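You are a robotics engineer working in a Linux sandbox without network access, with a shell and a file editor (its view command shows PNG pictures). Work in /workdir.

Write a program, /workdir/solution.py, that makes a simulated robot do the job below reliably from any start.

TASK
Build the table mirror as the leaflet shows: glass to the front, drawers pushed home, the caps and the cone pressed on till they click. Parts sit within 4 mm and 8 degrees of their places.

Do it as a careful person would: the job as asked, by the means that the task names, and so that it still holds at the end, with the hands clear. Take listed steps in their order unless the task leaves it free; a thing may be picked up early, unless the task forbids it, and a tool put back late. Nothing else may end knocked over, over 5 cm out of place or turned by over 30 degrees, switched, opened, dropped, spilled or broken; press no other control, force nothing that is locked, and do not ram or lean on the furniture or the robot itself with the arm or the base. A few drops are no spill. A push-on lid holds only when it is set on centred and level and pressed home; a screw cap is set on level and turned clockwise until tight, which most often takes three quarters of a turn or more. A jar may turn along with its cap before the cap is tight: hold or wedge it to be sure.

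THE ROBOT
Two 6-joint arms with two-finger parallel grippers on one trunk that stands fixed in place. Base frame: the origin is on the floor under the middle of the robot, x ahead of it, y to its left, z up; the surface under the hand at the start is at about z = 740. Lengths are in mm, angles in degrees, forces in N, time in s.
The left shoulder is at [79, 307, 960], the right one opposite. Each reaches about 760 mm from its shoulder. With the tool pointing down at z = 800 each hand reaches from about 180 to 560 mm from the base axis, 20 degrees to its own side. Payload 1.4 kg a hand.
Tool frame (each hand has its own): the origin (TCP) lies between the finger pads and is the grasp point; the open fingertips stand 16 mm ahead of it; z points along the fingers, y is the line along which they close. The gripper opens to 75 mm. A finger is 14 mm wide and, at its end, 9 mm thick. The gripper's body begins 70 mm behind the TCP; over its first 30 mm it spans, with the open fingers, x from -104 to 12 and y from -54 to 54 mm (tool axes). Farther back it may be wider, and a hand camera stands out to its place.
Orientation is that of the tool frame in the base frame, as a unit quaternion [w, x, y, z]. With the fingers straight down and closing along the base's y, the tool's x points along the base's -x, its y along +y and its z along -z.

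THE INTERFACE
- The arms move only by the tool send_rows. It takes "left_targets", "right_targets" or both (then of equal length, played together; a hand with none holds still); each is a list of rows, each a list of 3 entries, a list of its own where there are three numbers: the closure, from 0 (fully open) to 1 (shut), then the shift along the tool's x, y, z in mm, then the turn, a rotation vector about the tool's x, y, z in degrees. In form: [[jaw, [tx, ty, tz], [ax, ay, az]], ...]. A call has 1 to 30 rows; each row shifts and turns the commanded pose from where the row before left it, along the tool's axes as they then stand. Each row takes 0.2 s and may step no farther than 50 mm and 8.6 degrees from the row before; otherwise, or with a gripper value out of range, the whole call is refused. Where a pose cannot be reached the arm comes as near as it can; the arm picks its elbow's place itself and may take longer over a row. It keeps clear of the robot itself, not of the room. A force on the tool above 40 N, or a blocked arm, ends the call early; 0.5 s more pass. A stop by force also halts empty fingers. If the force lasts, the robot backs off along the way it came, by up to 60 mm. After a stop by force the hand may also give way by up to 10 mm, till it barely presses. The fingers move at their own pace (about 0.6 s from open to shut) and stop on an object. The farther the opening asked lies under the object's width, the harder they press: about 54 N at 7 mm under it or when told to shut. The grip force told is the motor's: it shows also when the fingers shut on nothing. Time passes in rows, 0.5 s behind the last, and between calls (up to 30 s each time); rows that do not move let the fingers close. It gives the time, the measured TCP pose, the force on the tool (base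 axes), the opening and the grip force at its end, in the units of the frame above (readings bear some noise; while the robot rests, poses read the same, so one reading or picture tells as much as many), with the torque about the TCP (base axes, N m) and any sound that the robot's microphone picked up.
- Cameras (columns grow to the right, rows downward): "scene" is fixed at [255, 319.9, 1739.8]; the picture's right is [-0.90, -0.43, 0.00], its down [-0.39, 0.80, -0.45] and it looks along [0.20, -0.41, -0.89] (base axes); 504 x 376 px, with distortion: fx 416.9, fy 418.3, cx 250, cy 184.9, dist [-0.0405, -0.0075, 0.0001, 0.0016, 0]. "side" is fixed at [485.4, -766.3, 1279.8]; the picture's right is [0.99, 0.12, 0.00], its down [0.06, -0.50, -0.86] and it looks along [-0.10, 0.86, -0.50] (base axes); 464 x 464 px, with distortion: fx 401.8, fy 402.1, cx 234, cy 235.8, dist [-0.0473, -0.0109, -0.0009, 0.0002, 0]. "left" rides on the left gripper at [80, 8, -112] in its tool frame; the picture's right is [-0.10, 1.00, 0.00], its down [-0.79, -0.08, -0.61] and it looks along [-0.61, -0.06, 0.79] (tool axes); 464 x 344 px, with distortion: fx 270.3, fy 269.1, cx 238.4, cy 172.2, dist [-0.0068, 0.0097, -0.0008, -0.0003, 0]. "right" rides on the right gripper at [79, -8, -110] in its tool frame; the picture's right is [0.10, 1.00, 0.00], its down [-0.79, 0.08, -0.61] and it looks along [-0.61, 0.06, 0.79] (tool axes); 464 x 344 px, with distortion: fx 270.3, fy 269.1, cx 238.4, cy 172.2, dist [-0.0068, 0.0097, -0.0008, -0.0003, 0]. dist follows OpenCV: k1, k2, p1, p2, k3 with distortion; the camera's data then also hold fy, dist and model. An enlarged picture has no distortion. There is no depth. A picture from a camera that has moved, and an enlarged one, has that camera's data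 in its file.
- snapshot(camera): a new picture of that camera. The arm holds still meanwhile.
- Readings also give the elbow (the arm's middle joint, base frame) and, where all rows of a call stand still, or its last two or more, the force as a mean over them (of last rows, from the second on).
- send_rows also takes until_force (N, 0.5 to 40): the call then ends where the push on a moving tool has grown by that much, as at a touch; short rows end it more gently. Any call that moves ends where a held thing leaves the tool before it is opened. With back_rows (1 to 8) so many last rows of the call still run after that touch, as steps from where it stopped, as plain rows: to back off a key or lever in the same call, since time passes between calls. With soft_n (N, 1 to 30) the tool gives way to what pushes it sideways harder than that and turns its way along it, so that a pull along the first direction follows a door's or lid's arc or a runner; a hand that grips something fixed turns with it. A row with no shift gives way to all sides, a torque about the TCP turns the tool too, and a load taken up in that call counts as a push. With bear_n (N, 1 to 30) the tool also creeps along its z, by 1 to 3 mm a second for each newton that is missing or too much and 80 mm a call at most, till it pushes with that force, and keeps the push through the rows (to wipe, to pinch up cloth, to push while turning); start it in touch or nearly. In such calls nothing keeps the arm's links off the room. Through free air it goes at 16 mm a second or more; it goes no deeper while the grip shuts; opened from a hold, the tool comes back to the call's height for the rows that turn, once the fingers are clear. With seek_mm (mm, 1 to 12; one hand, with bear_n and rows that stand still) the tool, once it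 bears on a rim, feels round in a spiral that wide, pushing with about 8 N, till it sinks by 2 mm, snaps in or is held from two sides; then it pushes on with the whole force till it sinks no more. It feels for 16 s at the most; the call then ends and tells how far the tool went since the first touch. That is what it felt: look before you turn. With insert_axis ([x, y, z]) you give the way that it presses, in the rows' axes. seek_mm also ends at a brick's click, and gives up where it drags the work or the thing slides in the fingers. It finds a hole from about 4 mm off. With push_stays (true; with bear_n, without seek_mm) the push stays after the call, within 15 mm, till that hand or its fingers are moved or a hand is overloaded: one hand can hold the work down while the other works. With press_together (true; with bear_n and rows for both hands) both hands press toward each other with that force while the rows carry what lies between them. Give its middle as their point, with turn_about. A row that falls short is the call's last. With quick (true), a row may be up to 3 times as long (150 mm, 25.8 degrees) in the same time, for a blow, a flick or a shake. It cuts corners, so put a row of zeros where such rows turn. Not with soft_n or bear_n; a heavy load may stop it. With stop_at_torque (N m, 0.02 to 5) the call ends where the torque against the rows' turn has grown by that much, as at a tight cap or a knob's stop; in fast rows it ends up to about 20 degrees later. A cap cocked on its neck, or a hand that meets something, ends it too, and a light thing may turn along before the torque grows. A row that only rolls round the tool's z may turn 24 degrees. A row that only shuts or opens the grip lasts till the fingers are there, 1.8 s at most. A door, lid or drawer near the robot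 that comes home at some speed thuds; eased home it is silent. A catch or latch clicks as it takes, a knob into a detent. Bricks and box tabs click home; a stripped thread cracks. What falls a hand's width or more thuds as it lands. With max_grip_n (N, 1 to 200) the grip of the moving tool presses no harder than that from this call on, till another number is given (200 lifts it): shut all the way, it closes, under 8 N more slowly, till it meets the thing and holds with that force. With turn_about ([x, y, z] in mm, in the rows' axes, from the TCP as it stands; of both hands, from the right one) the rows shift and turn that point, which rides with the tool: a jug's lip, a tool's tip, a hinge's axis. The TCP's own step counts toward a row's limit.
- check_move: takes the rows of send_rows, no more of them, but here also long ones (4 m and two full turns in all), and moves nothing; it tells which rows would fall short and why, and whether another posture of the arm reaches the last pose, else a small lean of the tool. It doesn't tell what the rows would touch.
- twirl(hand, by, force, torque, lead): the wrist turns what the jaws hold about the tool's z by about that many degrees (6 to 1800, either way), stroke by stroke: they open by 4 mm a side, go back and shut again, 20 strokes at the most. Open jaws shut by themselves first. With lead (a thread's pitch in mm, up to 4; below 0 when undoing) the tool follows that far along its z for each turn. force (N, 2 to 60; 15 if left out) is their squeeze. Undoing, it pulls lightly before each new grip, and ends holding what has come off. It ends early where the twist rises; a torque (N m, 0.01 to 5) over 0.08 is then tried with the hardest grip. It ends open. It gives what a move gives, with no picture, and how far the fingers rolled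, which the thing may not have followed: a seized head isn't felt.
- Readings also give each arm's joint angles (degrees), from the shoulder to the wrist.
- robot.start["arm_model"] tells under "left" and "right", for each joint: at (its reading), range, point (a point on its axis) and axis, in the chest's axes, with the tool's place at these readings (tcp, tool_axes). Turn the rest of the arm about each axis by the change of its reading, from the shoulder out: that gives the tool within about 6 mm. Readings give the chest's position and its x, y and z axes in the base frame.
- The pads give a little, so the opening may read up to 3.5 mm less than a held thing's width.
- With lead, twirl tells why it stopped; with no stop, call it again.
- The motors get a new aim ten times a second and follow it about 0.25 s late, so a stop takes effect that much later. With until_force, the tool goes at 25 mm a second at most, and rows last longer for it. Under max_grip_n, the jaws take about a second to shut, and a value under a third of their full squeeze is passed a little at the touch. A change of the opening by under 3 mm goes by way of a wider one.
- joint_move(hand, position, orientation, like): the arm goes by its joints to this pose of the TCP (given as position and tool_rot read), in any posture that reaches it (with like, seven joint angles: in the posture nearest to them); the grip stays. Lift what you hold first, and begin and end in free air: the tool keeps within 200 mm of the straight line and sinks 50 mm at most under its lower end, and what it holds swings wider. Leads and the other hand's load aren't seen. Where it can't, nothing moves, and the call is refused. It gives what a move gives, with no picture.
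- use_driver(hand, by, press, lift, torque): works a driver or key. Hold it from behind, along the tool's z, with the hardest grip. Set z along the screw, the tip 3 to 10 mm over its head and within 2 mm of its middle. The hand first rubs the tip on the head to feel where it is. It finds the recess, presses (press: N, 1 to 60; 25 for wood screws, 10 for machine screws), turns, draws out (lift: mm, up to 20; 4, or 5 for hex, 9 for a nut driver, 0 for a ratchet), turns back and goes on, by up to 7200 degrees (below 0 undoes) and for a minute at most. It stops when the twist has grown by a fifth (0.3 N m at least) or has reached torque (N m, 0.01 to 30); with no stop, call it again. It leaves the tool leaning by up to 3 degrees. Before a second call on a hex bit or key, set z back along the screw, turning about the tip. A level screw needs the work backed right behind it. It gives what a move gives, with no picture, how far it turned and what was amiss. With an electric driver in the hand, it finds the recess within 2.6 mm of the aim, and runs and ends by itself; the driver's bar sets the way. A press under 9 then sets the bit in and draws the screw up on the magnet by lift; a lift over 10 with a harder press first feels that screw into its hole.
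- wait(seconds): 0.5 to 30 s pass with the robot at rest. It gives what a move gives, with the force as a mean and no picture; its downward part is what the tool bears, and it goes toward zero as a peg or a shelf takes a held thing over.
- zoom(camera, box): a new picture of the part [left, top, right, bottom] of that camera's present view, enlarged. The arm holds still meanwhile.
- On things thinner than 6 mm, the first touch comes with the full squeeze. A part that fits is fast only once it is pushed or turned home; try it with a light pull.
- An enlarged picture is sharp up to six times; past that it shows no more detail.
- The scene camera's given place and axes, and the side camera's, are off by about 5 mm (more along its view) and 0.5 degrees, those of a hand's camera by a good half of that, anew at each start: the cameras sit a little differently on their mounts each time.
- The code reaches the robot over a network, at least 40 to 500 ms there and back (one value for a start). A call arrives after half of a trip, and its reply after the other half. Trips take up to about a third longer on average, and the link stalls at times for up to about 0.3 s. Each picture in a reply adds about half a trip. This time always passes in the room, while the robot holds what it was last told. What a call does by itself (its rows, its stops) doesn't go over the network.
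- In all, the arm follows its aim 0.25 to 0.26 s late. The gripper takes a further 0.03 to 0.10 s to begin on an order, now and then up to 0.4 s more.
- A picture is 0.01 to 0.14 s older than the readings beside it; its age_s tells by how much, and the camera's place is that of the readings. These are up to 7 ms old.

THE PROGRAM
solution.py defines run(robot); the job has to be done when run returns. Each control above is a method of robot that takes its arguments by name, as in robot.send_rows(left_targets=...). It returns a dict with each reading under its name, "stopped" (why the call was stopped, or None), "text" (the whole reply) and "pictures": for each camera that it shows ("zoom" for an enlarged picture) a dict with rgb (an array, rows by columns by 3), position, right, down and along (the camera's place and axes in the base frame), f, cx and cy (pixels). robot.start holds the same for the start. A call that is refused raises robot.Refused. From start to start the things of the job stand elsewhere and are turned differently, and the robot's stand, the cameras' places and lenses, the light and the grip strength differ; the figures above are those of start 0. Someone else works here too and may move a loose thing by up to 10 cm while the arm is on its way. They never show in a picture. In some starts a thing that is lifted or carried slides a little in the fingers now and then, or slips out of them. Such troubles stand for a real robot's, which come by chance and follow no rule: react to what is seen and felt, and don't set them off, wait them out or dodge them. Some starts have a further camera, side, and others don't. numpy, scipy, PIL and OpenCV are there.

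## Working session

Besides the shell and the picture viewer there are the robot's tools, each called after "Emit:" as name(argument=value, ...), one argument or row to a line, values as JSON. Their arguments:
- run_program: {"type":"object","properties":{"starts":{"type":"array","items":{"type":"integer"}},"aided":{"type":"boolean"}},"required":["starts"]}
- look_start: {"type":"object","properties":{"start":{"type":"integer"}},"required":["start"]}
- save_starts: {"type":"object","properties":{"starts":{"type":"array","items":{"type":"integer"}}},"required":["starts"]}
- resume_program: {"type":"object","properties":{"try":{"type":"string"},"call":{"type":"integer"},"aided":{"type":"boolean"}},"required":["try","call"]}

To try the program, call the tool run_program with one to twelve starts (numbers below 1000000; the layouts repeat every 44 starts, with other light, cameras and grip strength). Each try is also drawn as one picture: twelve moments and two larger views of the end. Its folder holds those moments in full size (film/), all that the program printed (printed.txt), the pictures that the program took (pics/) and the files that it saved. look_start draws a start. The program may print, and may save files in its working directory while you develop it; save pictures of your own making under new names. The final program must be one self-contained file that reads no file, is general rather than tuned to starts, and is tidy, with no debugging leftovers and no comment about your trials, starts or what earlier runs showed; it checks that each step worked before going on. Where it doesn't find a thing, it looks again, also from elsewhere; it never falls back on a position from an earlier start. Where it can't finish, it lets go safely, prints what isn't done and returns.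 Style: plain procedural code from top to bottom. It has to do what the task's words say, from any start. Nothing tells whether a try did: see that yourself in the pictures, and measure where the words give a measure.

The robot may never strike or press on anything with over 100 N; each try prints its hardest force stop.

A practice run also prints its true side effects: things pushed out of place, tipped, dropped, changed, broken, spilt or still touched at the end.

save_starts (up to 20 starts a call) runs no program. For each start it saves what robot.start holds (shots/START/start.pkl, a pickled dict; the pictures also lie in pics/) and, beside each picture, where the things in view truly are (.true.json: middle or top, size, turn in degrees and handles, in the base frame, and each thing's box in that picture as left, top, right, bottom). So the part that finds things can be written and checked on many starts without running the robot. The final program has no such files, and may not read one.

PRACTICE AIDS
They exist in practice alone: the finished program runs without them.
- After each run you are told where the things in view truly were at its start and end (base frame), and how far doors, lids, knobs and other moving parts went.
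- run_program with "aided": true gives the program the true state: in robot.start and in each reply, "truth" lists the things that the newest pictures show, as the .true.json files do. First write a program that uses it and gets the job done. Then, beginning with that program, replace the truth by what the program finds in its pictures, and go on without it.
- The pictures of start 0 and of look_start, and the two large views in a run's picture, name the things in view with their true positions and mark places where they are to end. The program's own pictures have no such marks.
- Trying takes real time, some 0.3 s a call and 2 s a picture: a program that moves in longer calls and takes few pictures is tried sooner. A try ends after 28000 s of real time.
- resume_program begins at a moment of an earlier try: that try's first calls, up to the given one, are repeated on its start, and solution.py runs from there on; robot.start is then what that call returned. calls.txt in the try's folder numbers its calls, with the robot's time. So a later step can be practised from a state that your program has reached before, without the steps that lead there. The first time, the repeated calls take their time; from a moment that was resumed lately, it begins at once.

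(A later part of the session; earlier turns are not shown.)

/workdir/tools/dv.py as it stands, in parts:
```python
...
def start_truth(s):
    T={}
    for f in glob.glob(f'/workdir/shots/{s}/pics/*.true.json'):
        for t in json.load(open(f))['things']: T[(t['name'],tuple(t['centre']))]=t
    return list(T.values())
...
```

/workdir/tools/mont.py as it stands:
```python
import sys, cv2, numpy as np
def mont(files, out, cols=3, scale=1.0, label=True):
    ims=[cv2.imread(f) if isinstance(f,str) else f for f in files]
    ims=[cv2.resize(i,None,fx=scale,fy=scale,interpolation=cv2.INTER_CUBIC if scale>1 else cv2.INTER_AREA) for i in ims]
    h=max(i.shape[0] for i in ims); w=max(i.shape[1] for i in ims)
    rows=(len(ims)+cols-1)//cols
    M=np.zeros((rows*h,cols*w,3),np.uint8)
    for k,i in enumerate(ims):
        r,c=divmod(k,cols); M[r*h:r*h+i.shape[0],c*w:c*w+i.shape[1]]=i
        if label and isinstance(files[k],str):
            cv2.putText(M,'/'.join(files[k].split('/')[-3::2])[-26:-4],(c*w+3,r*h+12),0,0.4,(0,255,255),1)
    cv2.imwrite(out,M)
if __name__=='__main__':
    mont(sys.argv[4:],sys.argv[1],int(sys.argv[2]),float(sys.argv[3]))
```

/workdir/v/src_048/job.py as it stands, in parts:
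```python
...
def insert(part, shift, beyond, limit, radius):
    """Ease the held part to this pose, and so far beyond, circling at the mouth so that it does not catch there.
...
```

```bash
cd /workdir; cat src/see.py; cat src/debug.py
```

```text
from shape import *
from scipy.linalg import block_diag


# ---------------------------------------------------------------- pictures and outline matching

def make_view(pic):
    """A picture without distortion, as a view."""
    rgb = np.ascontiguousarray(pic['rgb'])
    K = np.array([[pic['f'], 0, pic['cx']], [0, pic.get('fy', pic['f']), pic['cy']], [0, 0, 1.0]])
    if pic.get('dist') is not None:
        maps = cv2.initUndistortRectifyMap(K, np.array(pic['dist'], float), None, K, rgb.shape[1::-1], cv2.CV_32F)
        rgb = cv2.remap(rgb, *maps, cv2.INTER_LINEAR, borderMode=cv2.BORDER_REPLICATE)
    u, _, vt = np.linalg.svd(np.c_[pic['right'], pic['down'], pic['along']])
    told = shifted(np.eye(4), pic['position'])
    told[:3, :3] = u @ vt
    return view_of(rgb, K, told)


def view_of(rgb, K, told):
    """A picture with its camera and its gradients."""
    tone = cv2.GaussianBlur(np.log(rgb.astype(np.float32) + 25), (0, 0), 0.8)
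    tone = 2.0 * tone - tone.mean(axis=2, keepdims=True)
    gx, gy = (cv2.Sobel(tone, cv2.CV_32F, *d, scale=1 / 8) for d in ((1, 0), (0, 1)))
    floor = max(0.006, 2.5 * float(np.median(np.sqrt((gx * gx + gy * gy).mean(axis=2)))))
    return {'rgb': rgb, 'K': K, 'told': told, 'cam': told, 'gx': gx, 'gy': gy, 'floor': floor, 'cast': (0, 0),
            'size': np.array(rgb.shape[1::-1])}


def project(view, pts):
    c = apply(inv(view['cam']), pts)
    depth = np.maximum(c[..., 2], 1.0)
    return c[..., :2] / depth[..., None] * np.diag(view['K'])[:2] + view['K'][:2, 2], depth


def at_height(view, uv, z):
    """Where the rays through the pixels meet a level plane."""
    rays = np.c_[(uv - view['K'][:2, 2]) / np.diag(view['K'])[:2], np.ones(len(uv))] @ view['cam'][:3, :3].T
    eye = view['cam'][:3, 3]
    return eye + rays * ((z - eye[2]) / np.minimum(rays[:, 2], -0.05))[:, None]


def in_picture(view, uv, border=3):
    return ((uv >= border) & (uv <= view['size'] - 1 - border)).all(axis=-1)


def unhidden(view, pts, own, others):
    eye = view['cam'][:3, 3]
    keep = np.arange(len(pts))
    for (shape, T), grow in [(o, -0.25) for o in own] + [(o[:2], o[2]) for o in others]:
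        keep = keep[~hidden_by(shape, T, eye, pts[keep], grow)]
    return keep


def outline(view, things, others=(), spacing=4.0, border=3):
    """Points on the edges of (shape, pose) things that the view shows: place, direction, weight, thing."""
    parts = []
    for k, (shape, T) in enumerate(things):
        sight = unit(apply(inv(T), view['cam'][:3, 3]) - shape['edge'])
        a, b = np.sum(sight * shape['n1'], axis=1), np.sum(sight * shape['n2'], axis=1)
        rim = a * b < 0
        i = np.flatnonzero(rim | (shape['sharp'] & (np.minimum(a, b) > 0.1)))
        pts, way = apply(T, shape['edge'][i]), shape['way'][i] @ T[:3, :3].T
        uv, depth = project(view, pts)
        span = np.linalg.norm(project(view, pts + way)[0] - uv, axis=1) * shape['length'][i]
        span[~in_picture(view, uv, border) | (depth < 20)] = 0
        chosen = np.diff(np.cumsum(np.minimum(span / spacing, 1)) // 1, prepend=0) > 0
        weight = np.where(rim[i], 1.0, 0.5) * np.clip(span / spacing, 1, 3)
        parts.append(np.c_[pts, way, weight, np.full(len(i), k)][chosen])
    rows = np.vstack(parts)
    rows = rows[unhidden(view, rows[:, :3], things, others)]
    return rows[:, :3], rows[:, 3:6], rows[:, 6], rows[:, 7].astype(int)


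def edge_normals(view, pts, way):
    uv = project(view, pts)[0]
    t = unit(project(view, pts + 0.1 * way)[0] - uv)
    return uv, np.c_[-t[:, 1], t[:, 0]]


def edge_strength(view, gx, gy, nx, ny):
    """How clearly there is an edge across the normal, and the raw gradient."""
    across = np.sqrt(np.mean((gx * nx + gy * ny) ** 2, axis=-1))
    along = np.sqrt(np.mean((gy * nx - gx * ny) ** 2, axis=-1))
    g = np.maximum(across - 1.5 * along, 0)
    return g / (g + 2 * view['floor']), across


def edges_near(view, uv, normal, reach):
    """Offsets (px) and strengths of the edges met along each normal."""
    steps = np.arange(-reach - 1, reach + 2, dtype=np.float32)
    side = np.c_[normal[:, 1], -normal[:, 0]]
    gx = gy = 0
    for s in (-1.5, 0, 1.5):
        at = ((uv + s * side)[:, None] + steps[None, :, None] * normal[:, None]).astype(np.float32)
        gx = gx + cv2.remap(view['gx'], at, None, cv2.INTER_LINEAR) / 3
        gy = gy + cv2.remap(view['gy'], at, None, cv2.INTER_LINEAR) / 3
    strength, g = edge_strength(view, gx, gy, normal[:, 0, None, None], normal[:, 1, None, None])
    a, b, c = g[:, :-2], g[:, 1:-1], g[:, 2:]
    peak = (b > a) & (b >= c) & (strength[:, 1:-1] > 0.2)
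    offset = steps[1:-1] + np.where(peak, 0.5 * (a - c) / np.minimum(a - 2 * b + c, -1e-9), 0)
    return offset, np.where(peak, strength[:, 1:-1], 0)


def best_edges(offset, strength, expected, sigma):
    like = strength ** 2 * np.exp(-0.5 * ((offset - expected[:, None]) / sigma[:, None]) ** 2)
    i, j = np.arange(len(like)), like.argmax(axis=1)
    return offset[i, j], strength[i, j], like[i, j]


def pixel_slopes(view, pts, normal, pivot):
    """Pixels along the normals for each mm of shift and each degree of turn about the pivot."""
    R = view['cam'][:3, :3]
    c = (pts - view['cam'][:3, 3]) @ R
    n = normal * np.diag(view['K'])[:2]
    d = (np.c_[n, -np.sum(n * c[:, :2], axis=1) / c[:, 2]] / c[:, 2:]) @ R.T
    return np.c_[d, np.radians(np.cross(pts - pivot, d))]


def motion(x, pivot):
    return pose(pivot + x[:3], x[3:]) @ pose(-pivot)


def as_vector(M, pivot):
    return np.r_[apply(M, pivot) - pivot, rotvec(M)]


def adjust(views, bodies, slacks, others, pivot, cov, start=None, blur=(3, 2, 1.4, 1.1)):
    """Lay the edges of bodies, each a list of (shape, pose) things, on those in the views of one camera.

    The bodies share one motion about the pivot (covariance cov: the camera's error), and each has one of
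    its own about its middle (covariances slacks); start holds first guesses of these motions.
    Gives the motions and their covariances, and each thing's amount of edges in view and matched share.
    """
    prior = block_diag(*[np.linalg.inv(c) for c in [cov] + list(slacks)])
    pivots = np.array([pivot] + [middle_of(*body[0]) for body in bodies])
    body_of = np.repeat(np.arange(len(bodies)), [len(body) for body in bodies]) + 1
    moves = list(start or [np.eye(4)] * len(pivots))
    info, share, amount = prior, np.zeros(len(body_of)), np.zeros(len(body_of))
    for sigma in blur:
        now = [thing for body, M in zip(bodies, moves[1:]) for thing in moved(moves[0] @ M, body)]
        centres = np.array([apply(M, p) for M, p in zip(moves, pivots)])
        rows = []
        for view in views:
            pts, way, weight, owner = outline(view, now, others)
            if len(pts):
                uv, normal = edge_normals(view, pts, way)
                J = np.zeros((len(pts), len(pivots), 6))
                J[:, 0] = pixel_slopes(view, pts, normal, centres[0])
                J[np.arange(len(pts)), body_of[owner]] = pixel_slopes(
                    view, pts, normal, apply(moves[0], centres[body_of[owner]]))
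                noise = np.hypot(0.9, 0.25 * view['K'][0, 0] / project(view, pts)[1])
                rows.append((J.reshape(len(pts), -1), weight, owner, noise)
                            + edges_near(view, uv, normal, int(3 * sigma * noise.max()) + 3))
        if not rows:
            break
        widest = max(row[4].shape[1] for row in rows)
        rows = [row[:4] + tuple(np.pad(a, ((0, 0), (0, widest - a.shape[1]))) for a in row[4:]) for row in rows]
        J, weight, owner, noise, offset, strength = (np.concatenate(x) for x in zip(*rows))
        x0 = np.concatenate([as_vector(M, p) for M, p in zip(moves, pivots)])
        x = np.zeros(len(x0))
        for _ in range(4):
            found, clear, like = best_edges(offset, strength, J @ x, sigma * noise)
            w = 0.25 * weight * like / noise ** 2
            info = prior + J.T @ (w[:, None] * J)
            x = np.linalg.solve(info, J.T @ (w * found) - prior @ x0)
        moves = [motion(d, p) @ M for d, p, M in zip(x.reshape(-1, 6), centres, moves)]
        fits = np.minimum(clear / 0.5, 1) * np.exp(-0.5 * ((found - J @ x) / (1.3 * noise)) ** 2)
        amount = np.bincount(owner, weight, len(body_of))
        share = np.bincount(owner, weight * fits, len(body_of)) / np.maximum(amount, 1e-6)
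    full = np.linalg.inv(info)
    return {'moves': moves, 'covs': [full[i:i + 6, i:i + 6] for i in range(0, len(full), 6)],
            'share': share, 'amount': amount}


def spread(*sigmas):
    return np.diag(np.square(np.array(sigmas, float)))


def cov_about(cov, T, point):
    """A covariance of motions in the frame T, as one in base axes about the point."""
    J = block_diag(T[:3, :3], T[:3, :3])
    J[:3, 3:] = np.radians(np.cross(T[:3, :3].T, point - T[:3, 3])).T
    return J @ cov @ J.T


EXACT = spread(*[0.001] * 6)


# ---------------------------------------------------------------- coarse search by edges and colours

# log(red / green), log(blue / green) and their spreads
COLOURS = {'white': (0.03, -0.05, 0.05, 0.06), 'felt': (-0.11, -0.16, 0.06, 0.07), 'gold': (0.21, -0.52, 0.12, 0.2),
           'yellow': (0.16, -0.72, 0.11, 0.2), 'blue': (-0.52, 0.28, 0.22, 0.14), 'green': (-0.5, -0.18, 0.16, 0.11),
           'pink': (0.52, 0.14, 0.2, 0.13), 'purple': (0.19, 0.46, 0.12, 0.22), 'rose': (0.3, 0.05, 0.12, 0.08),
           'wood': (0.18, -0.28, 0.08, 0.1), 'black': (0.0, 0.0, 0.12, 0.16)}
DIRECTIONS = 8
LAYER = {name: DIRECTIONS + i for i, name in enumerate(COLOURS)}


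def chroma(rgb):
    """log(red / green), log(blue / green) and the light; in the dark the cameras overstate the first two."""
    tone = np.log(cv2.GaussianBlur(rgb.astype(np.float32), (0, 0), 0.7) + 4)
    light = tone.max(axis=2)
    boost = 1 + 0.45 * np.clip(4.3 - light, 0, 1.3)
    return (tone[..., 0] - tone[..., 1]) / boost, (tone[..., 2] - tone[..., 1]) / boost, light


def colour_map(view, name):
    if 'chroma' not in view:
        view['chroma'] = chroma(view['rgb'])
    a, b, light = view['chroma']
    a0, b0, sa, sb = COLOURS[name]

    def likeness(strength):
        da, db = (a - view['cast'][0]) / strength - a0, (b - view['cast'][1]) / strength - b0
        return np.exp(-((da / sa) ** 2 + (db / sb) ** 2) ** 2 / 6)

    like = likeness(1)
    if name == 'blue':     # it pales where it shines
        like = np.maximum(like, likeness(0.32) * (light > 4.6))
    if name == 'black':
        return np.maximum(like * np.clip((4.6 - light) / 0.4, 0, 1), light < 3.3).astype(np.float32)
    dark = (4.1 if name == 'white' else 3.5) - 0.6 * view.get('shaded', False)
    glare = 0.0 if name == 'felt' else 0.5 * (view['rgb'].min(axis=2) > 232)
    return np.maximum(like * np.clip((light - dark) / 0.4, 0, 1), glare).astype(np.float32)


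def score_layers(view, soft, masked):
    """Edge strength by direction and likeness to each colour, softened; a rim and the mask say nothing."""
    if 'layers' not in view:
        xx, xy, yy = ((a * b).mean(axis=2) for a, b in ((view['gx'],) * 2, (view['gx'], view['gy']), (view['gy'],) * 2))
        edges = []
        for a in np.arange(DIRECTIONS) * np.pi / DIRECTIONS:
            c, s = float(np.cos(a)), float(np.sin(a))
            across = np.maximum(xx * c * c + 2 * xy * c * s + yy * s * s, 0)
            g = np.maximum(np.sqrt(across) - 1.5 * np.sqrt(np.maximum(xx + yy - across, 0)), 0)
            edges.append(g * g / (g * g + 4 * view['floor'] ** 2))
        view['layers'] = {0: edges + [colour_map(view, name) for name in COLOURS]}
    if (soft, masked) not in view['layers']:
        disc = cv2.getStructuringElement(cv2.MORPH_ELLIPSE, (2 * int(soft * 0.7) + 1,) * 2)
        layers = [cv2.GaussianBlur(cv2.dilate(m, disc) if i < DIRECTIONS else m, (0, 0), 0.6 * soft)
                  for i, m in enumerate(view['layers'][0])]
        layers = np.pad(np.array(layers, np.float32), ((0, 0), (1, 1), (1, 1)), constant_values=0.3)
        if masked and 'mask' in view:
            layers[:, 1:-1, 1:-1][:, view['mask']] = 0.3
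        view['layers'][soft, masked] = layers
    return view['layers'][soft, masked]


def skin_points(view, things, others, count, border=2):
    """Up to count points on each thing's visible skin, with their colours' layers and their things."""
    rows = []
    for k, (shape, T) in enumerate(things):
        sight = unit(apply(inv(T), view['cam'][:3, 3]) - shape['skin'])
        pts = apply(T, shape['skin'])
        uv, depth = project(view, pts)
        facing = np.sum(sight * shape['skin_normal'], axis=1) > 0.2
        i = np.flatnonzero(facing & in_picture(view, uv, border) & (depth > 20))
        i = i[np.isin(shape['skin_colour'][i], list(LAYER))]
        for colour in np.unique(shape['skin_colour'][i]):
            j = i[shape['skin_colour'][i] == colour]
            j = j[::int(np.sqrt(len(i) * len(j)) / count) + 1]
            rows.append(np.c_[pts[j], np.full(len(j), LAYER[colour]), np.full(len(j), k)])
    rows = np.vstack(rows + [np.zeros((0, 5))])
    rows = rows[unhidden(view, rows[:, :3], things, others)]
    return rows[:, :3], rows[:, 3].astype(int), rows[:, 4].astype(int)


def search(view, things, others, pivot, cov, tries=3000, masked=True, keep=3):
    """The best few (score, motion) for the things, drawn at random with covariance cov.

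    They are then improved step by step; with keep 0 the best draw is given as it is.
    """
    rng = np.random.default_rng(1)
    root = np.linalg.cholesky(cov)
    pts, way, weight, _ = outline(view, things, others, 6.0, -30)
    skin, colour, _ = skin_points(view, things, others, 60, -30)
    if len(pts) < 6:
        return []
    thin, lean = slice(None, None, len(pts) // 260 + 1), slice(None, None, len(skin) // 140 + 1)
    pts, way, weight, skin, colour = pts[thin], way[thin], weight[thin], skin[lean], colour[lean]
    normal = edge_normals(view, pts, way)[1]
    layer = np.r_[np.round(np.arctan2(normal[:, 1], normal[:, 0]) / np.pi * DIRECTIONS).astype(int) % DIRECTIONS, colour]
    slopes = pixel_slopes(view, pts, normal, pivot) @ root
    sight = slopes.T @ slopes / len(pts)
    weight = np.r_[0.6 * weight / weight.sum(), np.full(len(skin), 0.4 / max(len(skin), 1))].astype(np.float32)
    pts = (np.vstack([pts, skin]) - pivot).astype(np.float32)
    back, (width, height), K = inv(view['cam']), view['size'], view['K'].astype(np.float32)

    def scores(z, soft):
        layers = score_layers(view, soft, masked)
        x = z @ root.T
        R = (back[:3, :3] @ Rotation.from_rotvec(np.radians(x[:, 3:])).as_matrix()).astype(np.float32)
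        c = R @ pts.T + apply(back, pivot + x[:, :3]).astype(np.float32)[:, :, None]
        depth = np.maximum(c[:, 2], 1)
        u = np.clip(c[:, 0] / depth * K[0, 0] + K[0, 2] + 1.5, 0, width + 1).astype(np.int32)
        v = np.clip(c[:, 1] / depth * K[1, 1] + K[1, 2] + 1.5, 0, height + 1).astype(np.int32)
        return layers[layer, v, u] @ weight - 0.003 * np.sum(z * z, axis=1)

    scatter = np.sqrt(np.trace(sight))
    soft = 6.0 if scatter > 16 else 3.0 if scatter > 5 else 1.5
    z = np.vstack([np.zeros((1, 6)), 1.2 * rng.standard_normal((tries, 6))])
    first = scores(z, soft)
    if not keep:
        return [(first.max(), motion(root @ z[first.argmax()], pivot))]
    z = z[np.argsort(-first)[:max(3, tries // 150)]]
    while soft >= 1.5:
        step = np.linalg.cholesky(np.linalg.inv(4 * np.eye(6) + sight / (0.6 * soft) ** 2))
        for shrink in (1.0, 1.0, 0.6, 0.35):
            trial = z[:, None] + shrink * rng.standard_normal((len(z), 30, 6)) @ step.T
            trial[:, 0] = z
            s = scores(trial.reshape(-1, 6), soft).reshape(len(z), -1)
            z, best = trial[np.arange(len(z)), s.argmax(axis=1)], s.max(axis=1)
        order = np.argsort(-best)[:max(3, len(z) * 2 // 3)]
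        z, best, soft = z[order], best[order], soft / 2
    chosen = []
    for i in range(len(z)):
        if all((z[i] - z[j]) @ sight @ (z[i] - z[j]) > 4 for j in chosen):
            chosen.append(i)
    return [(best[i], motion(root @ z[i], pivot)) for i in chosen[:keep]]


def colour_share(view, things, others):
    """How much of the things' visible skin has the colours that it should have."""
    pts, layer, _ = skin_points(view, things, others, 150)
    if len(pts) < 5:
        return 0.0
    u, v = np.round(project(view, pts)[0]).astype(int).T
    like = score_layers(view, 1.5, False)[layer, v + 1, u + 1]
    return float(np.average(like, weights=np.bincount(layer)[layer] ** -0.7))


def locate(views, body, others, cov, tries=1500, masked=True):
    """Search for a body round its supposed pose, first in the last view: its motion and how well it fits."""
    pivot = middle_of(*body[0])
    best = {'move': np.eye(4), 'cov': cov, 'share': 0.0, 'amount': 0.0, 'colour': 0.0, 'score': 0.0}
    for _, M in search(views[-1], body, others, pivot, cov, tries, masked):
        fit = adjust(views, [body], [cov], others, pivot, EXACT, [np.eye(4), M], (2, 1.4, 1.1))
        colour = colour_share(views[-1], moved(fit['moves'][1], body), others)
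        share = fit['share'] @ fit['amount'] / max(fit['amount'].sum(), 1)
        score = share * (0.3 + 0.7 * colour)
        if score > best['score']:
            best = {'move': fit['moves'][1], 'cov': fit['covs'][1], 'share': share, 'amount': fit['amount'].sum(),
                    'colour': colour, 'score': score}
    return best
# ================================================================ development only
import pickle as _pk, time as _time, os as _os, traceback as _tb, zlib as _zl
np.set_printoptions(precision=1, suppress=True, linewidth=220)
_D = {'n': 0, 'log': None, 'rec': None, 'truth': {}, 'looks': 0, 't0': _time.time(), 'views': [], 'depth': 0}


def _say(*a):
    if _D['log'] is None:
        _D['log'] = open('debug.txt', 'w')
    print(f"[{_D['n']}]", *a, file=_D['log'], flush=True)


def _truth_of(name):
    key = {'chest': 'chest', 'mirror': 'round', 'drawer': name.split()[0] + ' mini', 'post': 'mirror post', 'cap': 'post cap',
           'dish': 'dish', 'cone': 'cone', 'stand': 'stand', 'board': 'board'}[kind_of(name)]
    return [t for t in _D.get('last', []) if key in t['name']]


def _rel(name, T):
    """estimate and truth in the chest's frame"""
    if 'chest' not in PLACE and HELD.get('name') != 'chest':
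        return ''
    C = PLACE.get('chest', T)
    mid = lambda n, X: apply(X, (0, 0, 37) if n == 'chest' else shape_of(n)['middle'])
    est = mid(name, T)
    if name == 'chest':
        tr = _truth_of(name)
        return f"est {est} y{yaw_of(T):.1f} t{tilt_of(T):.1f}" + (f" true {tr[0]['centre']} y{tr[0]['yaw']} t{tr[0]['tilt']}" if tr else '')
    out = f"inchest {apply(inv(C), T[:3, 3])} r{rotvec(inv(C) @ T)}"
    tc, tr = _truth_of('chest'), _truth_of(name)
    if tc and tr:
        off = np.array(tc[0]['centre']) - mid('chest', C)
        t = min(tr, key=lambda t: np.linalg.norm(t['centre'] - off - est))
        out += f" err {(est + off - t['centre']) @ C[:3, :3]} ttilt {t.get('tilt')}"
    return out


_command = command
def command(control, **kw):
    if not _os.environ.get('REPLAY'):
        with open('states.pkl', 'ab') as f:
            _pk.dump((_D['n'], {k: v for k, v in JOB.items() if k not in ('robot', 'now', 'views', 'screens', 'first')}, ARM, HELD, SEATED, PLACE, DOUBT, DONE, UNSURE), f)
    _D['n'] += 1
    r = _command(control, **kw)
    if _D['rec'] is None:
        _D['rec'] = open('replies.pkl', 'wb') if not _os.environ.get('REPLAY') else False
        if _D['rec']:
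            _pk.dump(JOB['robot'].start, _D['rec'])
    if _D['rec']:
        slim = dict(r, pictures={c: dict(p, rgb=cv2.imencode('.png', p['rgb'])[1]) for c, p in r.get('pictures', {}).items()})
        _pk.dump((control, kw, slim), _D['rec']); _D['rec'].flush()
    if r.get('truth'):
        _D['last'] = r['truth']
    if control in ('send_rows', 'wait'):
        h = 'left' if 'left_targets' in kw else 'right'
        rows = kw.get(h + '_targets', [])
        opts = {k: v for k, v in kw.items() if 'targets' not in k}
        extra = {k: v for k, v in r.items() if not k.startswith(('left', 'right', 'chest')) and k not in ('text', 'clock', 'pictures', 'truth') and v}
        net = np.sum([row[1] for row in rows], axis=0) @ read_pose(h)[:3, :3].T if rows else 0
        _say(f"  {h[0]} {len(rows)} d{net} {opts or ''} p{np.array(r[h + '_position'])} F{np.array(r[h + '_force'])} gap {r[h + '_finger_gap']} {extra or ''}")
    return r


_take_view = take_view
def take_view(camera, box=None):
    v = _take_view(camera, box)
    _D['views'].append(v)
    return v


def _overlay(view, things, others, text=''):
    im = view['rgb'][..., ::-1].copy()
    if things:
        pts, _, _, owner = outline(view, things, others, 5)
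        for p in project(view, pts)[0]:
            cv2.circle(im, (int(p[0] * 16), int(p[1] * 16)), 8, (0, 255, 255), -1, cv2.LINE_AA, 4)
    cv2.putText(im, text, (3, 14), 0, 0.45, (255, 255, 255), 1)
    return im


_match_room = match_room
def match_room(*a):
    _D['fit'] = _match_room(*a)
    return _D['fit']


_locate = locate
def locate(*a, **k):
    r = _locate(*a, **k)
    _D.setdefault('loc', []).append(f"{r['score']:.2f}({r['share']:.2f},{r['colour']:.2f},{r['amount']:.0f})")
    return r


_look = look
def look(hand, name='board', *a, **k):
    _D['views'], _D['loc'], _D['fit'] = [], [], None
    before, was, held = tool_pose(hand), dict(PLACE), HELD.get('T')
    t = _time.time()
    verdict = _look(hand, name, *a, **k)
    T, fit = tool_pose(hand), _D['fit']
    _say(f"LOOK {hand[0]} {name} {verdict} fix {as_vector(T @ inv(before), T[:3, 3])[:3]}"
         + (f" m {fit['matched']:.0f}/{fit['amount'].sum():.0f}" if fit else ''), *_D['loc'])
    if name != 'board' and verdict == 'found':
        d = as_vector(PLACE[name] @ inv(was[name]), middle_of(*thing(name)))
        _say(f"   {name} moved{' MUCH' if abs(d).max() > 2 else ''} {d} {_rel(name, PLACE[name])}")
    if HELD.get('hand') == hand:
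        d = as_vector(HELD['T'] @ inv(held), np.zeros(3))
        _say(f"   held {HELD['name']} slid{' MUCH' if abs(d).max() > 2.5 else ''} {d} {_rel(HELD['name'], T @ HELD['T'])}")
    ims = [_overlay(v, [thing(n) for n in PLACE] + load_of(hand, T), [p + (1.0,) for h in SIDE for p in gripper_at(tool_pose(h), read_gap(h))],
                    f"{_D['n']} {name}") for v in JOB['views']]
    _os.makedirs('dbg', exist_ok=True)
    cv2.imwrite(f"dbg/{_D['n']:04d}.jpg", np.hstack([im[:344] if len(im) >= 344 else np.pad(im, ((0, 344 - len(im)), (0, 0), (0, 0))) for im in ims]), [1, 90])
    return verdict


_look_across = look_across
def look_across(hand, near):
    _D['views'], _D['loc'] = [], []
    before = held_pose()
    _look_across(hand, near)
    d = as_vector(held_pose() @ inv(before), near.mean(axis=0)).reshape(2, 3) @ PLACE['chest'][:3, :3]
    _say(f"ACROSS {hand[0]}", *_D['loc'], f"held {HELD['name']} by {d.ravel()} {_rel(HELD['name'], held_pose())}")
    h = HELD['hand']
    cv2.imwrite(f"dbg/{_D['n']:04d}.jpg", _overlay(_D['views'][0], [thing(n) for n in PLACE] + load_of(h, tool_pose(h)),
                [p + (1.0,) for h in SIDE for p in gripper_at(tool_pose(h), read_gap(h))], f"{_D['n']} across"), [1, 90])


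_measure = measure
def measure(name, *a):
    _D['loc'] = []
    at, score, plain = _measure(name, *a)
    _say('MEASURE', name, plain, *_D['loc'], 'NONE' if score < FOUND else
         f"off {middle_of(shape_of(name), at) - middle_of(shape_of(name), seat_near(name, at))} " + _rel(name, PLACE['chest'] @ at))
    return at, score, plain


_push = push
def push(hand, *a, **k):
    lag = _push(hand, *a, **k)
    _say('   lag', lag @ PLACE['chest'][:3, :3] if 'chest' in PLACE else lag)
    return lag


_went_in = went_in
def went_in(name, *a):
    r = _went_in(name, *a)
    _say('WENT_IN' if r else 'STUCK', name, JOB['heard'].split())
    return r


_take_stock = take_stock
def take_stock(view, names):
    _D['loc'] = []
    r = _take_stock(view, names)
    _say('STOCK missing', [n for n in names if n not in PLACE], '; '.join(f"{n} {_rel(n, PLACE[n])}" for n in PLACE if n == 'chest'))
    _os.makedirs('dbg', exist_ok=True)
    cv2.imwrite(f"dbg/{_D['n']:04d}s.jpg", _overlay(view, [thing(n) for n in PLACE], []), [1, 90])
    return r


_seek = seek
def seek(views, name, *a):
    _D['loc'] = []
    _seek(views, name, *a)
    _say('SEEK', name, len(views), *_D['loc'], f"at {middle_of(*thing(name))} up {PLACE[name][:3, 2]} t{tilt_of(PLACE[name]):.0f} true "
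         + str([(t['centre'], t['tilt']) for t in _truth_of(name)]) if name in PLACE else 'NONE')
    if len(views) > 1 or 'told' in views[0] and views[0].get('shaded'):
        cv2.imwrite(f"dbg/{_D['n']:04d}e.jpg", np.hstack([_overlay(v, [thing(name)] if name in PLACE else [], [], name) for v in views]), [1, 90])


def _traced(name):
    inner = globals()[name]
    def outer(*a, **k):
        _say(name.upper(), *[x for x in a if isinstance(x, str)],
             *[f"{x['hand']} pitch {x['way']['pitch']} w {x['way']['width']} cost {x['cost']:.1f}"
               for x in a if isinstance(x, dict) and 'way' in x], f"t={_time.time() - _D['t0']:.0f}")
        try:
            return inner(*a, **k)
        except Trouble as e:
            if not getattr(e, 'said', False):
                _say('TROUBLE', e); e.said = True
            raise
        except Exception as e:
            if not getattr(e, 'said', False):
                _say('CRASH', _tb.format_exc()); e.said = True
            raise
    globals()[name] = outer


for _n in ('survey', 'calibrate', 'take', 'approach', 'line_up', 'let_go', 'put_down', 'set_chest', 'push_home', 'bring', 'recover', 'inspect', 'centre_mirror', 'next_step', 'examine'):
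    if _n in globals():
        _traced(_n)

def restore(robot, run_dir, n):
    """state of an earlier try after its call n"""
    with open(f'/workdir/runs/{run_dir}/states.pkl', 'rb') as f:
        while True:
            st = _pk.load(f)
            if st[0] == n:
                break
    for store, saved in zip((JOB, ARM, HELD, SEATED, PLACE, DOUBT, DONE, UNSURE), st[1:]):
        store.clear()
        store.update(saved)
    JOB.update(robot=robot, now=robot.start, heard='', troubles=0); JOB.setdefault('drops', {}); JOB.setdefault('tight', []); JOB.setdefault('casts', {}); JOB.setdefault('first', {})
    _D['n'] = n
    cv2.setNumThreads(1)
    if 'left_position' not in robot.start:
        command('wait', seconds=0.5)


_run = run
def run(robot):
    try:
        if _os.path.exists('/workdir/hook.py'):
            exec(open('/workdir/hook.py').read(), globals())
        _run(robot)
    except Exception:
        _say(_tb.format_exc())
        print('CRASH', _tb.format_exc().splitlines()[-1])
    _say(f"END t={_time.time() - _D['t0']:.0f} cpu={_time.process_time():.0f}")
```

```bash
cd /workdir; ls shots | tr '\n' ' '; echo; ls runs/049_start41/pics; python3 - <<'E'
import sys; sys.path.insert(0,'tools')
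from dv import *
for s in (41,85,129,173,217,261):
    for t in start_truth(s):
        if 'dish' in t['name'] or 'board' in t['name']: print(s,t)
    print(sorted(glob.glob(f'shots/{s}/pics/*.png')))
E
python3 tools/mont.py v/m41.png 3 1 runs/048_start41/pics/009_scene.png runs/048_start41/pics/01[0-3]_zoom.png runs/048_start41/pics/014_side.png
```

```text
0 1 10 100 101 102 103 104 105 106 107 11 12 129 13 132 133 134 135 136 137 138 139 14 140 141 142 143 144 145 146 147 148 149 15 150 151 16 17 173 176 177 178 179 18 180 181 182 183 184 185 186 187 188 189 19 190 191 192 193 194 195 2 20 21 217 22 23 24 25 26 261 27 3 36 37 38 39 4 40 41 42 43 44 45 46 47 48 49 5 50 51 52 53 54 55 56 57 58 59 6 60 61 62 63 64 65 66 67 68 69 7 70 71 8 85 88 89 9 90 91 92 93 94 95 96 97 98 99 
000_left.json
000_left.png
000_right.json
000_right.png
000_scene.json
000_scene.png
000_side.json
000_side.png
41 {'name': 'blue earring dish', 'centre': [179.0, -16.0, 754.0], 'size': [44.0, 44.0, 16.0], 'yaw': 78.0, 'tilt': 19, 'foot_top_z': [738.0, 771.0]}
41 {'name': 'green felt board', 'centre': [335.0, -40.0, 744.0], 'size': [600.0, 300.0, 8.0], 'yaw': -90.0, 'tilt': 0, 'foot_top_z': [740.0, 748.0], 'box': [-3, -8, 441, 181]}
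['shots/41/pics/000_left.png', 'shots/41/pics/000_right.png', 'shots/41/pics/000_scene.png', 'shots/41/pics/000_side.png']
85 {'name': 'blue earring dish', 'centre': [179.0, -16.0, 754.0], 'size': [44.0, 44.0, 16.0], 'yaw': 78.0, 'tilt': 19, 'foot_top_z': [738.0, 771.0]}
85 {'name': 'green felt board', 'centre': [335.0, -40.0, 744.0], 'size': [600.0, 300.0, 8.0], 'yaw': -90.0, 'tilt': 0, 'foot_top_z': [740.0, 748.0], 'box': [-3, -8, 411, 186]}
['shots/85/pics/000_left.png', 'shots/85/pics/000_right.png', 'shots/85/pics/000_scene.png', 'shots/85/pics/000_side.png']
129 {'name': 'blue earring dish', 'centre': [179.0, -16.0, 754.0], 'size': [44.0, 44.0, 16.0], 'yaw': 78.0, 'tilt': 19, 'foot_top_z': [738.0, 771.0]}
129 {'name': 'green felt board', 'centre': [335.0, -40.0, 744.0], 'size': [600.0, 300.0, 8.0], 'yaw': -90.0, 'tilt': 0, 'foot_top_z': [740.0, 748.0], 'box': [-3, -8, 432, 186]}
['shots/129/pics/000_left.png', 'shots/129/pics/000_right.png', 'shots/129/pics/000_scene.png', 'shots/129/pics/000_side.png']
173 {'name': 'blue earring dish', 'centre': [179.0, -16.0, 754.0], 'size': [44.0, 44.0, 16.0], 'yaw': 78.0, 'tilt': 19, 'foot_top_z': [738.0, 771.0]}
173 {'name': 'green felt board', 'centre': [335.0, -40.0, 744.0], 'size': [600.0, 300.0, 8.0], 'yaw': -90.0, 'tilt': 0, 'foot_top_z': [740.0, 748.0], 'box': [-3, -8, 412, 188]}
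['shots/173/pics/000_left.png', 'shots/173/pics/000_right.png', 'shots/173/pics/000_scene.png', 'shots/173/pics/000_side.png']
217 {'name': 'blue earring dish', 'centre': [179.0, -16.0, 754.0], 'size': [44.0, 44.0, 16.0], 'yaw': 78.0, 'tilt': 19, 'foot_top_z': [738.0, 771.0]}
217 {'name': 'green felt board', 'centre': [335.0, -40.0, 744.0], 'size': [600.0, 300.0, 8.0], 'yaw': -90.0, 'tilt': 0, 'foot_top_z': [740.0, 748.0], 'box': [-3, -8, 406, 189]}
['shots/217/pics/000_left.png', 'shots/217/pics/000_right.png', 'shots/217/pics/000_scene.png', 'shots/217/pics/000_side.png']
261 {'name': 'blue earring dish', 'centre': [179.0, -16.0, 754.0], 'size': [44.0, 44.0, 16.0], 'yaw': 78.0, 'tilt': 19, 'foot_top_z': [738.0, 771.0]}
261 {'name': 'green felt board', 'centre': [335.0, -40.0, 744.0], 'size': [600.0, 300.0, 8.0], 'yaw': -90.0, 'tilt': 0, 'foot_top_z': [740.0, 748.0], 'box': [-3, -8, 446, 184]}
['shots/261/pics/000_left.png', 'shots/261/pics/000_right.png', 'shots/261/pics/000_scene.png', 'shots/261/pics/000_side.png']
```

View /workdir/v/m41.png

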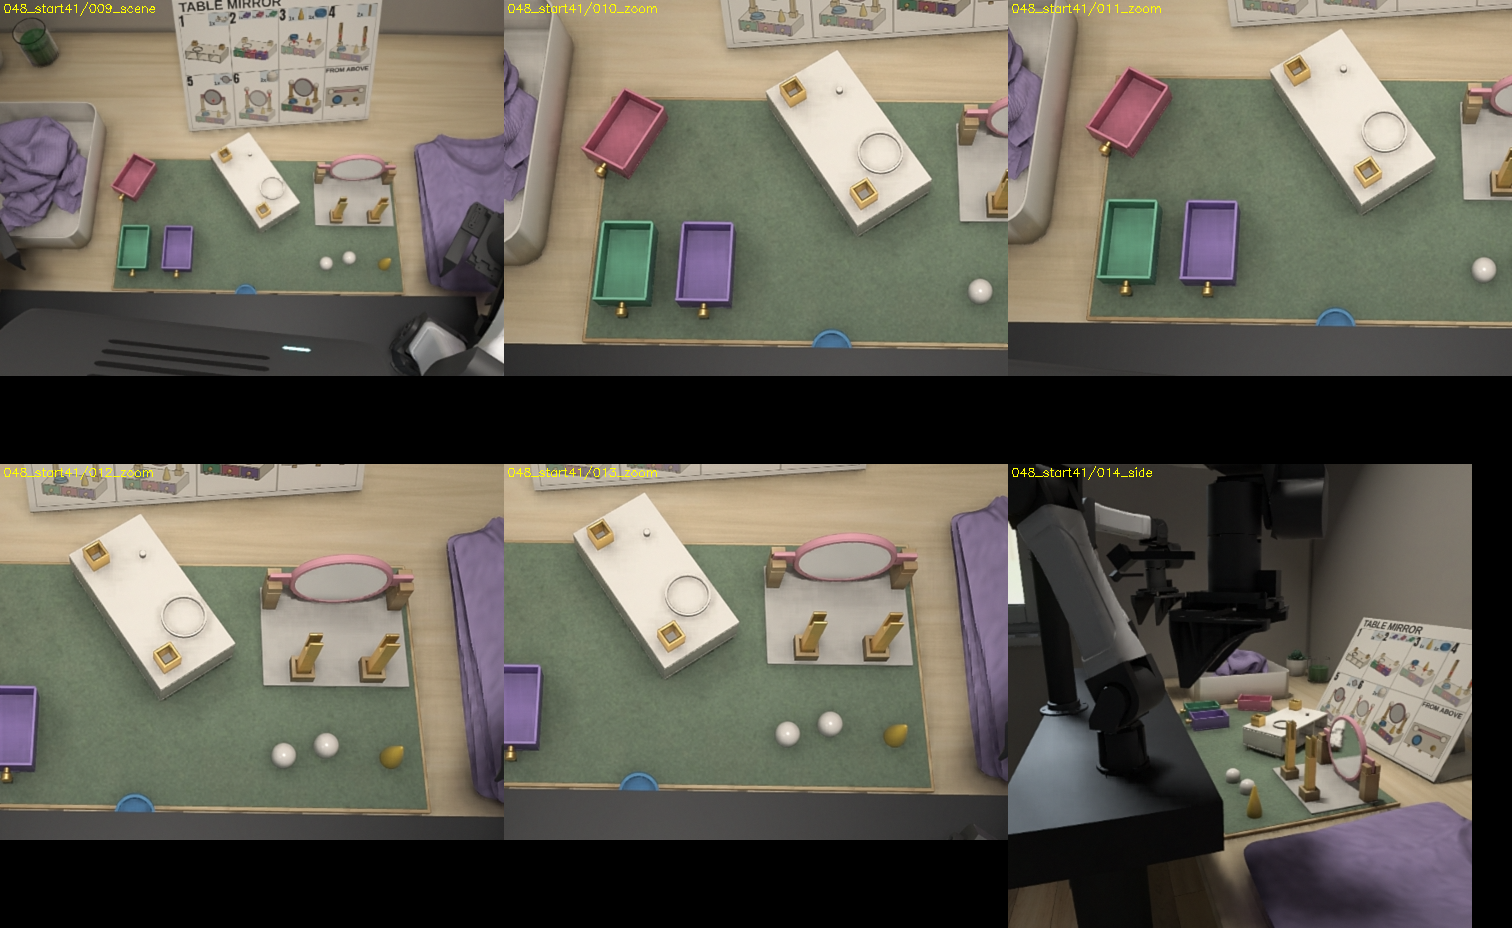

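```bash
cd /workdir; ls tools; cat tools/t_board.py; cat tools/fall.sh; cat tools/build.py; cat runs/048_start41/pics/010_zoom.json; head -30 runs/048_start41/calls.txt
```

```text
allplan.sh
brief.sh
build.py
dv.py
ed.py
endtruth.py
fall.sh
joints.py
lg.sh
log.sh
mont.py
old
r1.py
refit.py
replay.py
rest.py
seq.py
series.py
st.py
t_board.py
t_cams.py
t_col.py
t_exam.py
t_fall.py
t_find.py
t_fork.py
t_lost.py
t_mirror.py
t_mshape.py
t_plan.py
t_survey.py
t_top.py
tab.py
views.py
"""board search in the first scene pictures of recorded runs (arms parked), under added casts"""
import sys,os; sys.path.insert(0,'/workdir/tools')
from dv import *
import find as F
casts=[(0,0),(-.26,.13),(.22,-.2),(-.2,.23),(.15,.15),(-.15,-.12)]
runs=sorted(r for r in os.listdir('/workdir/runs') if r[:3]>='027' and os.path.exists(f'/workdir/runs/{r}/replies.pkl'))[int(sys.argv[1])::2]
bad=0;n=0;t=time.time();M=[]
for i,r in enumerate(runs):
    with open(f'/workdir/runs/{r}/replies.pkl','rb') as f:
        try:
            pickle.load(f)
            while True:
                c,k,x=pickle.load(f)
                if c=='snapshot' and k['camera']=='scene': break
        except EOFError: continue
    p0=x['pictures']['scene']; rgb=cv2.imdecode(p0['rgb'],1); B=None
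    for c in casts:
        p=dict(p0,rgb=np.clip(rgb*np.exp([c[0],0,c[1]]),0,255).astype(np.uint8))
        v=make_view(p); T,cast=F.find_board(v); n+=1
        if B is None:
            B=T; s=int(r.split('start')[1])%44
            if s<28 and gap_between(T,full_truth(s)['board'])[0]>35: print('far',r)
        d=gap_between(T,B) if T is not None else (999,999)
        if d[0]>10 or d[1]>2: bad+=1; print(r,c,np.round(d,1),np.round(cast,2)); continue
        F.PLACE['board']=T; v['cast']=cast; e=np.array(F.cast_seen(v,[F.TRUNK+(15,)]))-c
        if c==casts[0]: e0=e
        elif abs(e-e0).max()>.06: print('cast',r,c,e-e0)
print(n,'bad',bad,f'{(time.time()-t)/n:.1f}s')
# fall.sh KIND TRIES : dry rescues on layouts 0-11
export OMP_NUM_THREADS=1; cd /workdir
timeout 560 python3 tools/t_fall.py $1 $2 0 1 2 3 4 5 > /tmp/f1.txt 2>&1 &
timeout 560 python3 tools/t_fall.py $1 $2 6 7 8 9 10 11 > /tmp/f2.txt 2>&1; wait
cat /tmp/f1.txt /tmp/f2.txt > /tmp/f.txt
echo $1: ok $(grep -c '^OK' /tmp/f.txt) bad $(grep -c '^BAD' /tmp/f.txt) with chest moves $(grep -c 'ches:' /tmp/f.txt) put downs $(grep -o ' > ' /tmp/f.txt | wc -l)
grep -v '^OK' /tmp/f.txt | cut -c1-170 | head -${3:-10}
"""build.py [debug] : join src/*.py into solution.py"""
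import re,sys
ORDER=['geo','kin','shape','parts','see','find','cell','move','plan','job']
def text(debug=False):
    body=[]
    for n in ORDER:
        s=open(f'/workdir/src/{n}.py').read()
        s=re.sub(r'^(from \w[\w.]* import .*|import \w+.*)\n','',s,flags=re.M)
        body.append(s.strip('\n'))
    s=open('/workdir/src/head.txt').read()+'\n\n'+'\n\n\n'.join(body)+'\n'
    if debug: s+='\n\n'+open('/workdir/src/debug.py').read()
    return s
def load(debug=False):
    import types; m=types.ModuleType('sol'); open('/tmp/sol.py','w').write(text(debug)); exec(compile(text(debug),'/tmp/sol.py','exec'),m.__dict__); return m
if __name__=='__main__':
    open('/workdir/solution.py','w').write(text('debug' in sys.argv))
{"position": [14.3, -37.1, 1740.5], "right": [0.0146, -0.9999, 0.0], "down": [-0.9213, -0.0134, -0.3887], "along": [0.3886, 0.0057, -0.9214], "f": 903.9, "cx": 335.6, "cy": 147.0, "age_s": 0.079}1 1.2 s wait
2 1.6 s snapshot
3 2.2 s snapshot
4 4.3 s wait
5 9.8 s send_rows
6 15.2 s send_rows
7 15.6 s snapshot
8 17.4 s zoom
9 17.9 s zoom
10 18.5 s zoom
11 19.1 s zoom
12 24.0 s snapshot
13 24.6 s zoom
14 25.1 s zoom
15 29.3 s send_rows
16 29.7 s snapshot
17 30.3 s zoom
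18 31.0 s snapshot
19 34.5 s send_rows
20 34.9 s snapshot
21 35.4 s zoom
22 36.1 s snapshot
23 40.6 s send_rows
24 41.0 s snapshot
25 48.6 s send_rows
26 52.3 s send_rows
27 55.2 s send_rows
28 55.6 s snapshot
29 56.1 s zoom
30 56.8 s snapshot
```

```bash
cd /workdir; cat src/shape.py | sed -n 60,140p; cat src/geo.py | sed -n 1,76p; cat src/head.txt
```

```text
    for a, b, n1, n2, owner in edges:
        length = np.linalg.norm(b - a)
        n = max(1, round(length / step))
        rows += [np.r_[a + (b - a) * (i + 0.5) / n, (b - a) / length, n1, n2, owner, length / n] for i in range(n)]
    rows = np.array(rows)
    probes = np.vstack([shape['corners'], rows[rows[:, 12] >= 0, :3]])
    shape['probes'] = probes[np.unique(np.round(probes / 5), axis=0, return_index=True)[1]]
    p, n1, n2, owner = rows[:, :3], rows[:, 6:9], rows[:, 9:12], rows[:, 12].astype(int)
    sharp = (np.sum(n1 * n2, axis=1) < 0.8) | (owner < 0)
    alike = colours[owner][:, None] == colours[None, :]
    covered = [((depth_in(shape, p + 0.2 * d) < 0) & alike).any(axis=1) for d in (n1 - n2, n2 - n1, n1 + n2)]
    seam = sharp & (owner >= 0) & (covered[0] | covered[1]) & ~covered[2]
    shape.update(edge=p[~seam], way=rows[~seam, 3:6], n1=n1[~seam], n2=n2[~seam], sharp=sharp[~seam],
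                 length=rows[~seam, 13])
    rng = np.random.default_rng(0)
    skin = []
    for (pts, colour), (_, _, hull) in zip(solids, hulls):
        tri = np.asarray(pts, float)[hull.simplices]
        area = np.linalg.norm(np.cross(tri[:, 1] - tri[:, 0], tri[:, 2] - tri[:, 0]), axis=1) / 2
        n = int(area.sum() / skin_step ** 2) + 1
        pick = np.searchsorted(np.cumsum(area), (np.arange(n) + 0.5) / n * area.sum())
        mix = rng.dirichlet((1, 1, 1), n)
        skin.append((np.einsum('nk,nkd->nd', mix, tri[pick]), hull.equations[pick, :3], np.full(n, colour)))
    p, normal, colour = (np.concatenate(x) for x in zip(*skin))
    outside = depth_in(shape, p + 0.2 * normal).min(axis=1) > 0
    shape.update(skin=p[outside], skin_normal=normal[outside], skin_colour=colour[outside])
    shape['middle'] = (shape['corners'].min(axis=0) + shape['corners'].max(axis=0)) / 2
    shape['half'] = np.ptp(shape['corners'], axis=0) / 2
    shape['radius'] = np.linalg.norm(shape['corners'] - shape['middle'], axis=1).max()
    return shape


def edges_where(shape, keep):
    """The shape with only some of its edges."""
    return dict(shape, **{key: shape[key][keep] for key in ('edge', 'way', 'n1', 'n2', 'sharp', 'length')})


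def edges_beyond(shape, axis, limit):
    return edges_where(shape, shape['edge'][:, axis] > limit)


def middle_of(shape, T):
    return apply(T, shape['middle'])


def moved(M, things):
    return [(shape, M @ T) for shape, T in things]


def hidden_by(shape, T, eye, pts, grow):
    """Which points the shape at pose T, grown by some mm, hides from the eye."""
    back = inv(T)
    eye = apply(back, eye)
    rays = apply(back, pts) - eye
    to_middle = shape['middle'] - eye
    reach = np.clip(rays @ to_middle / np.sum(rays * rays, axis=1), 0, 1)
    near = np.linalg.norm(rays * reach[:, None] - to_middle, axis=1) < shape['radius'] + abs(grow)
    out = np.zeros(len(pts), bool)
    if near.any():
        planes = shape['planes']
        slope = rays[near] @ planes[:, :3].T
        slope[np.abs(slope) < 1e-9] = 1e-9
        t = (grow - planes[:, :3] @ eye - planes[:, 3]) / slope
        enter = np.maximum.reduceat(np.where(slope < 0, t, 0), shape['first'], axis=1)
        leave = np.minimum.reduceat(np.where(slope > 0, t, 1), shape['first'], axis=1)
        out[near] = (np.maximum(enter, 0) < np.minimum(leave, 1)).any(axis=1)
    return out


def distance_to(shape, T, pts, far=40.0):
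    """Least distance of the points from the shape at pose T, up to far."""
    local = apply(inv(T), pts)
    local = local[(np.abs(local - shape['middle']) < shape['half'] + far).all(axis=1)]
    return min(far, depth_in(shape, local).min()) if len(local) else far


def distance_between(a, b, far=40.0):
    """Distance between two (shape, pose) things, up to far; below 0 where they overlap."""
    if np.linalg.norm(middle_of(*a) - middle_of(*b)) > a[0]['radius'] + b[0]['radius'] + far:
        return far
    return min(distance_to(*one, apply(other[1], other[0]['probes']), far) for one, other in ((a, b), (b, a)))
from itertools import product
import numpy as np
import cv2
from scipy.spatial.transform import Rotation


# ---------------------------------------------------------------- rigid motions (mm, degrees)

def rot(vec):
    return cv2.Rodrigues(np.radians(np.asarray(vec, float)))[0]


def rotvec(R):
    return np.degrees(Rotation.from_matrix(R[:3, :3]).as_rotvec())


def pose(p=(0, 0, 0), turn=(0, 0, 0)):
    T = np.eye(4)
    T[:3, :3] = rot(turn)
    T[:3, 3] = p
    return T


def inv(T):
    out = np.eye(4)
    out[:3, :3] = T[:3, :3].T
    out[:3, 3] = -T[:3, :3].T @ T[:3, 3]
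    return out


def apply(T, pts):
    return np.asarray(pts, float) @ T[:3, :3].T + T[:3, 3]


def shifted(T, d):
    out = T.copy()
    out[:3, 3] += d
    return out


def unit(v):
    v = np.asarray(v, float)
    return v / np.maximum(np.linalg.norm(v, axis=-1, keepdims=True), 1e-9)


def yaw_of(T):
    return np.degrees(np.arctan2(T[1, 0] - T[0, 1], T[0, 0] + T[1, 1]))


def tilt_of(T):
    return np.degrees(np.arccos(np.clip(T[2, 2], -1, 1)))


def wrap(a, period=360.0):
    return (a + period / 2) % period - period / 2


def gap_between(A, B):
    """Distance and angle between two poses."""
    return np.linalg.norm(A[:3, 3] - B[:3, 3]), np.linalg.norm(rotvec(inv(A) @ B))


def alike(poses, T, turn, shift):
    """Which poses differ from T by less than about this turn (in radians) and shift."""
    return np.abs((poses - T)[..., :3, :] / (turn, turn, turn, shift)).max(axis=(-1, -2)) < 1


def blend(A, B, s):
    T = A @ pose(turn=s * rotvec(inv(A) @ B))
    T[:3, 3] = (1 - s) * A[:3, 3] + s * B[:3, 3]
    return T


def tool_down(p, heading=0.0, pitch=0.0, roll=0.0):
    """Tool pose whose camera faces along heading; pitch leans the fingers that way, roll sideways."""
    return pose(p, (0, 0, heading)) @ pose(turn=(roll, 0, 0)) @ pose(turn=(0, 180 - pitch, 0))
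"""Build the table mirror as the leaflet shows.

The fixed camera finds the parts by laying their shapes on its pictures. The hand cameras then tell where
the hands truly are, and guide each part into its seat.
"""
from itertools import product

import cv2
import numpy as np
from scipy.linalg import block_diag
from scipy.spatial import ConvexHull
from scipy.spatial.transform import Rotation
```

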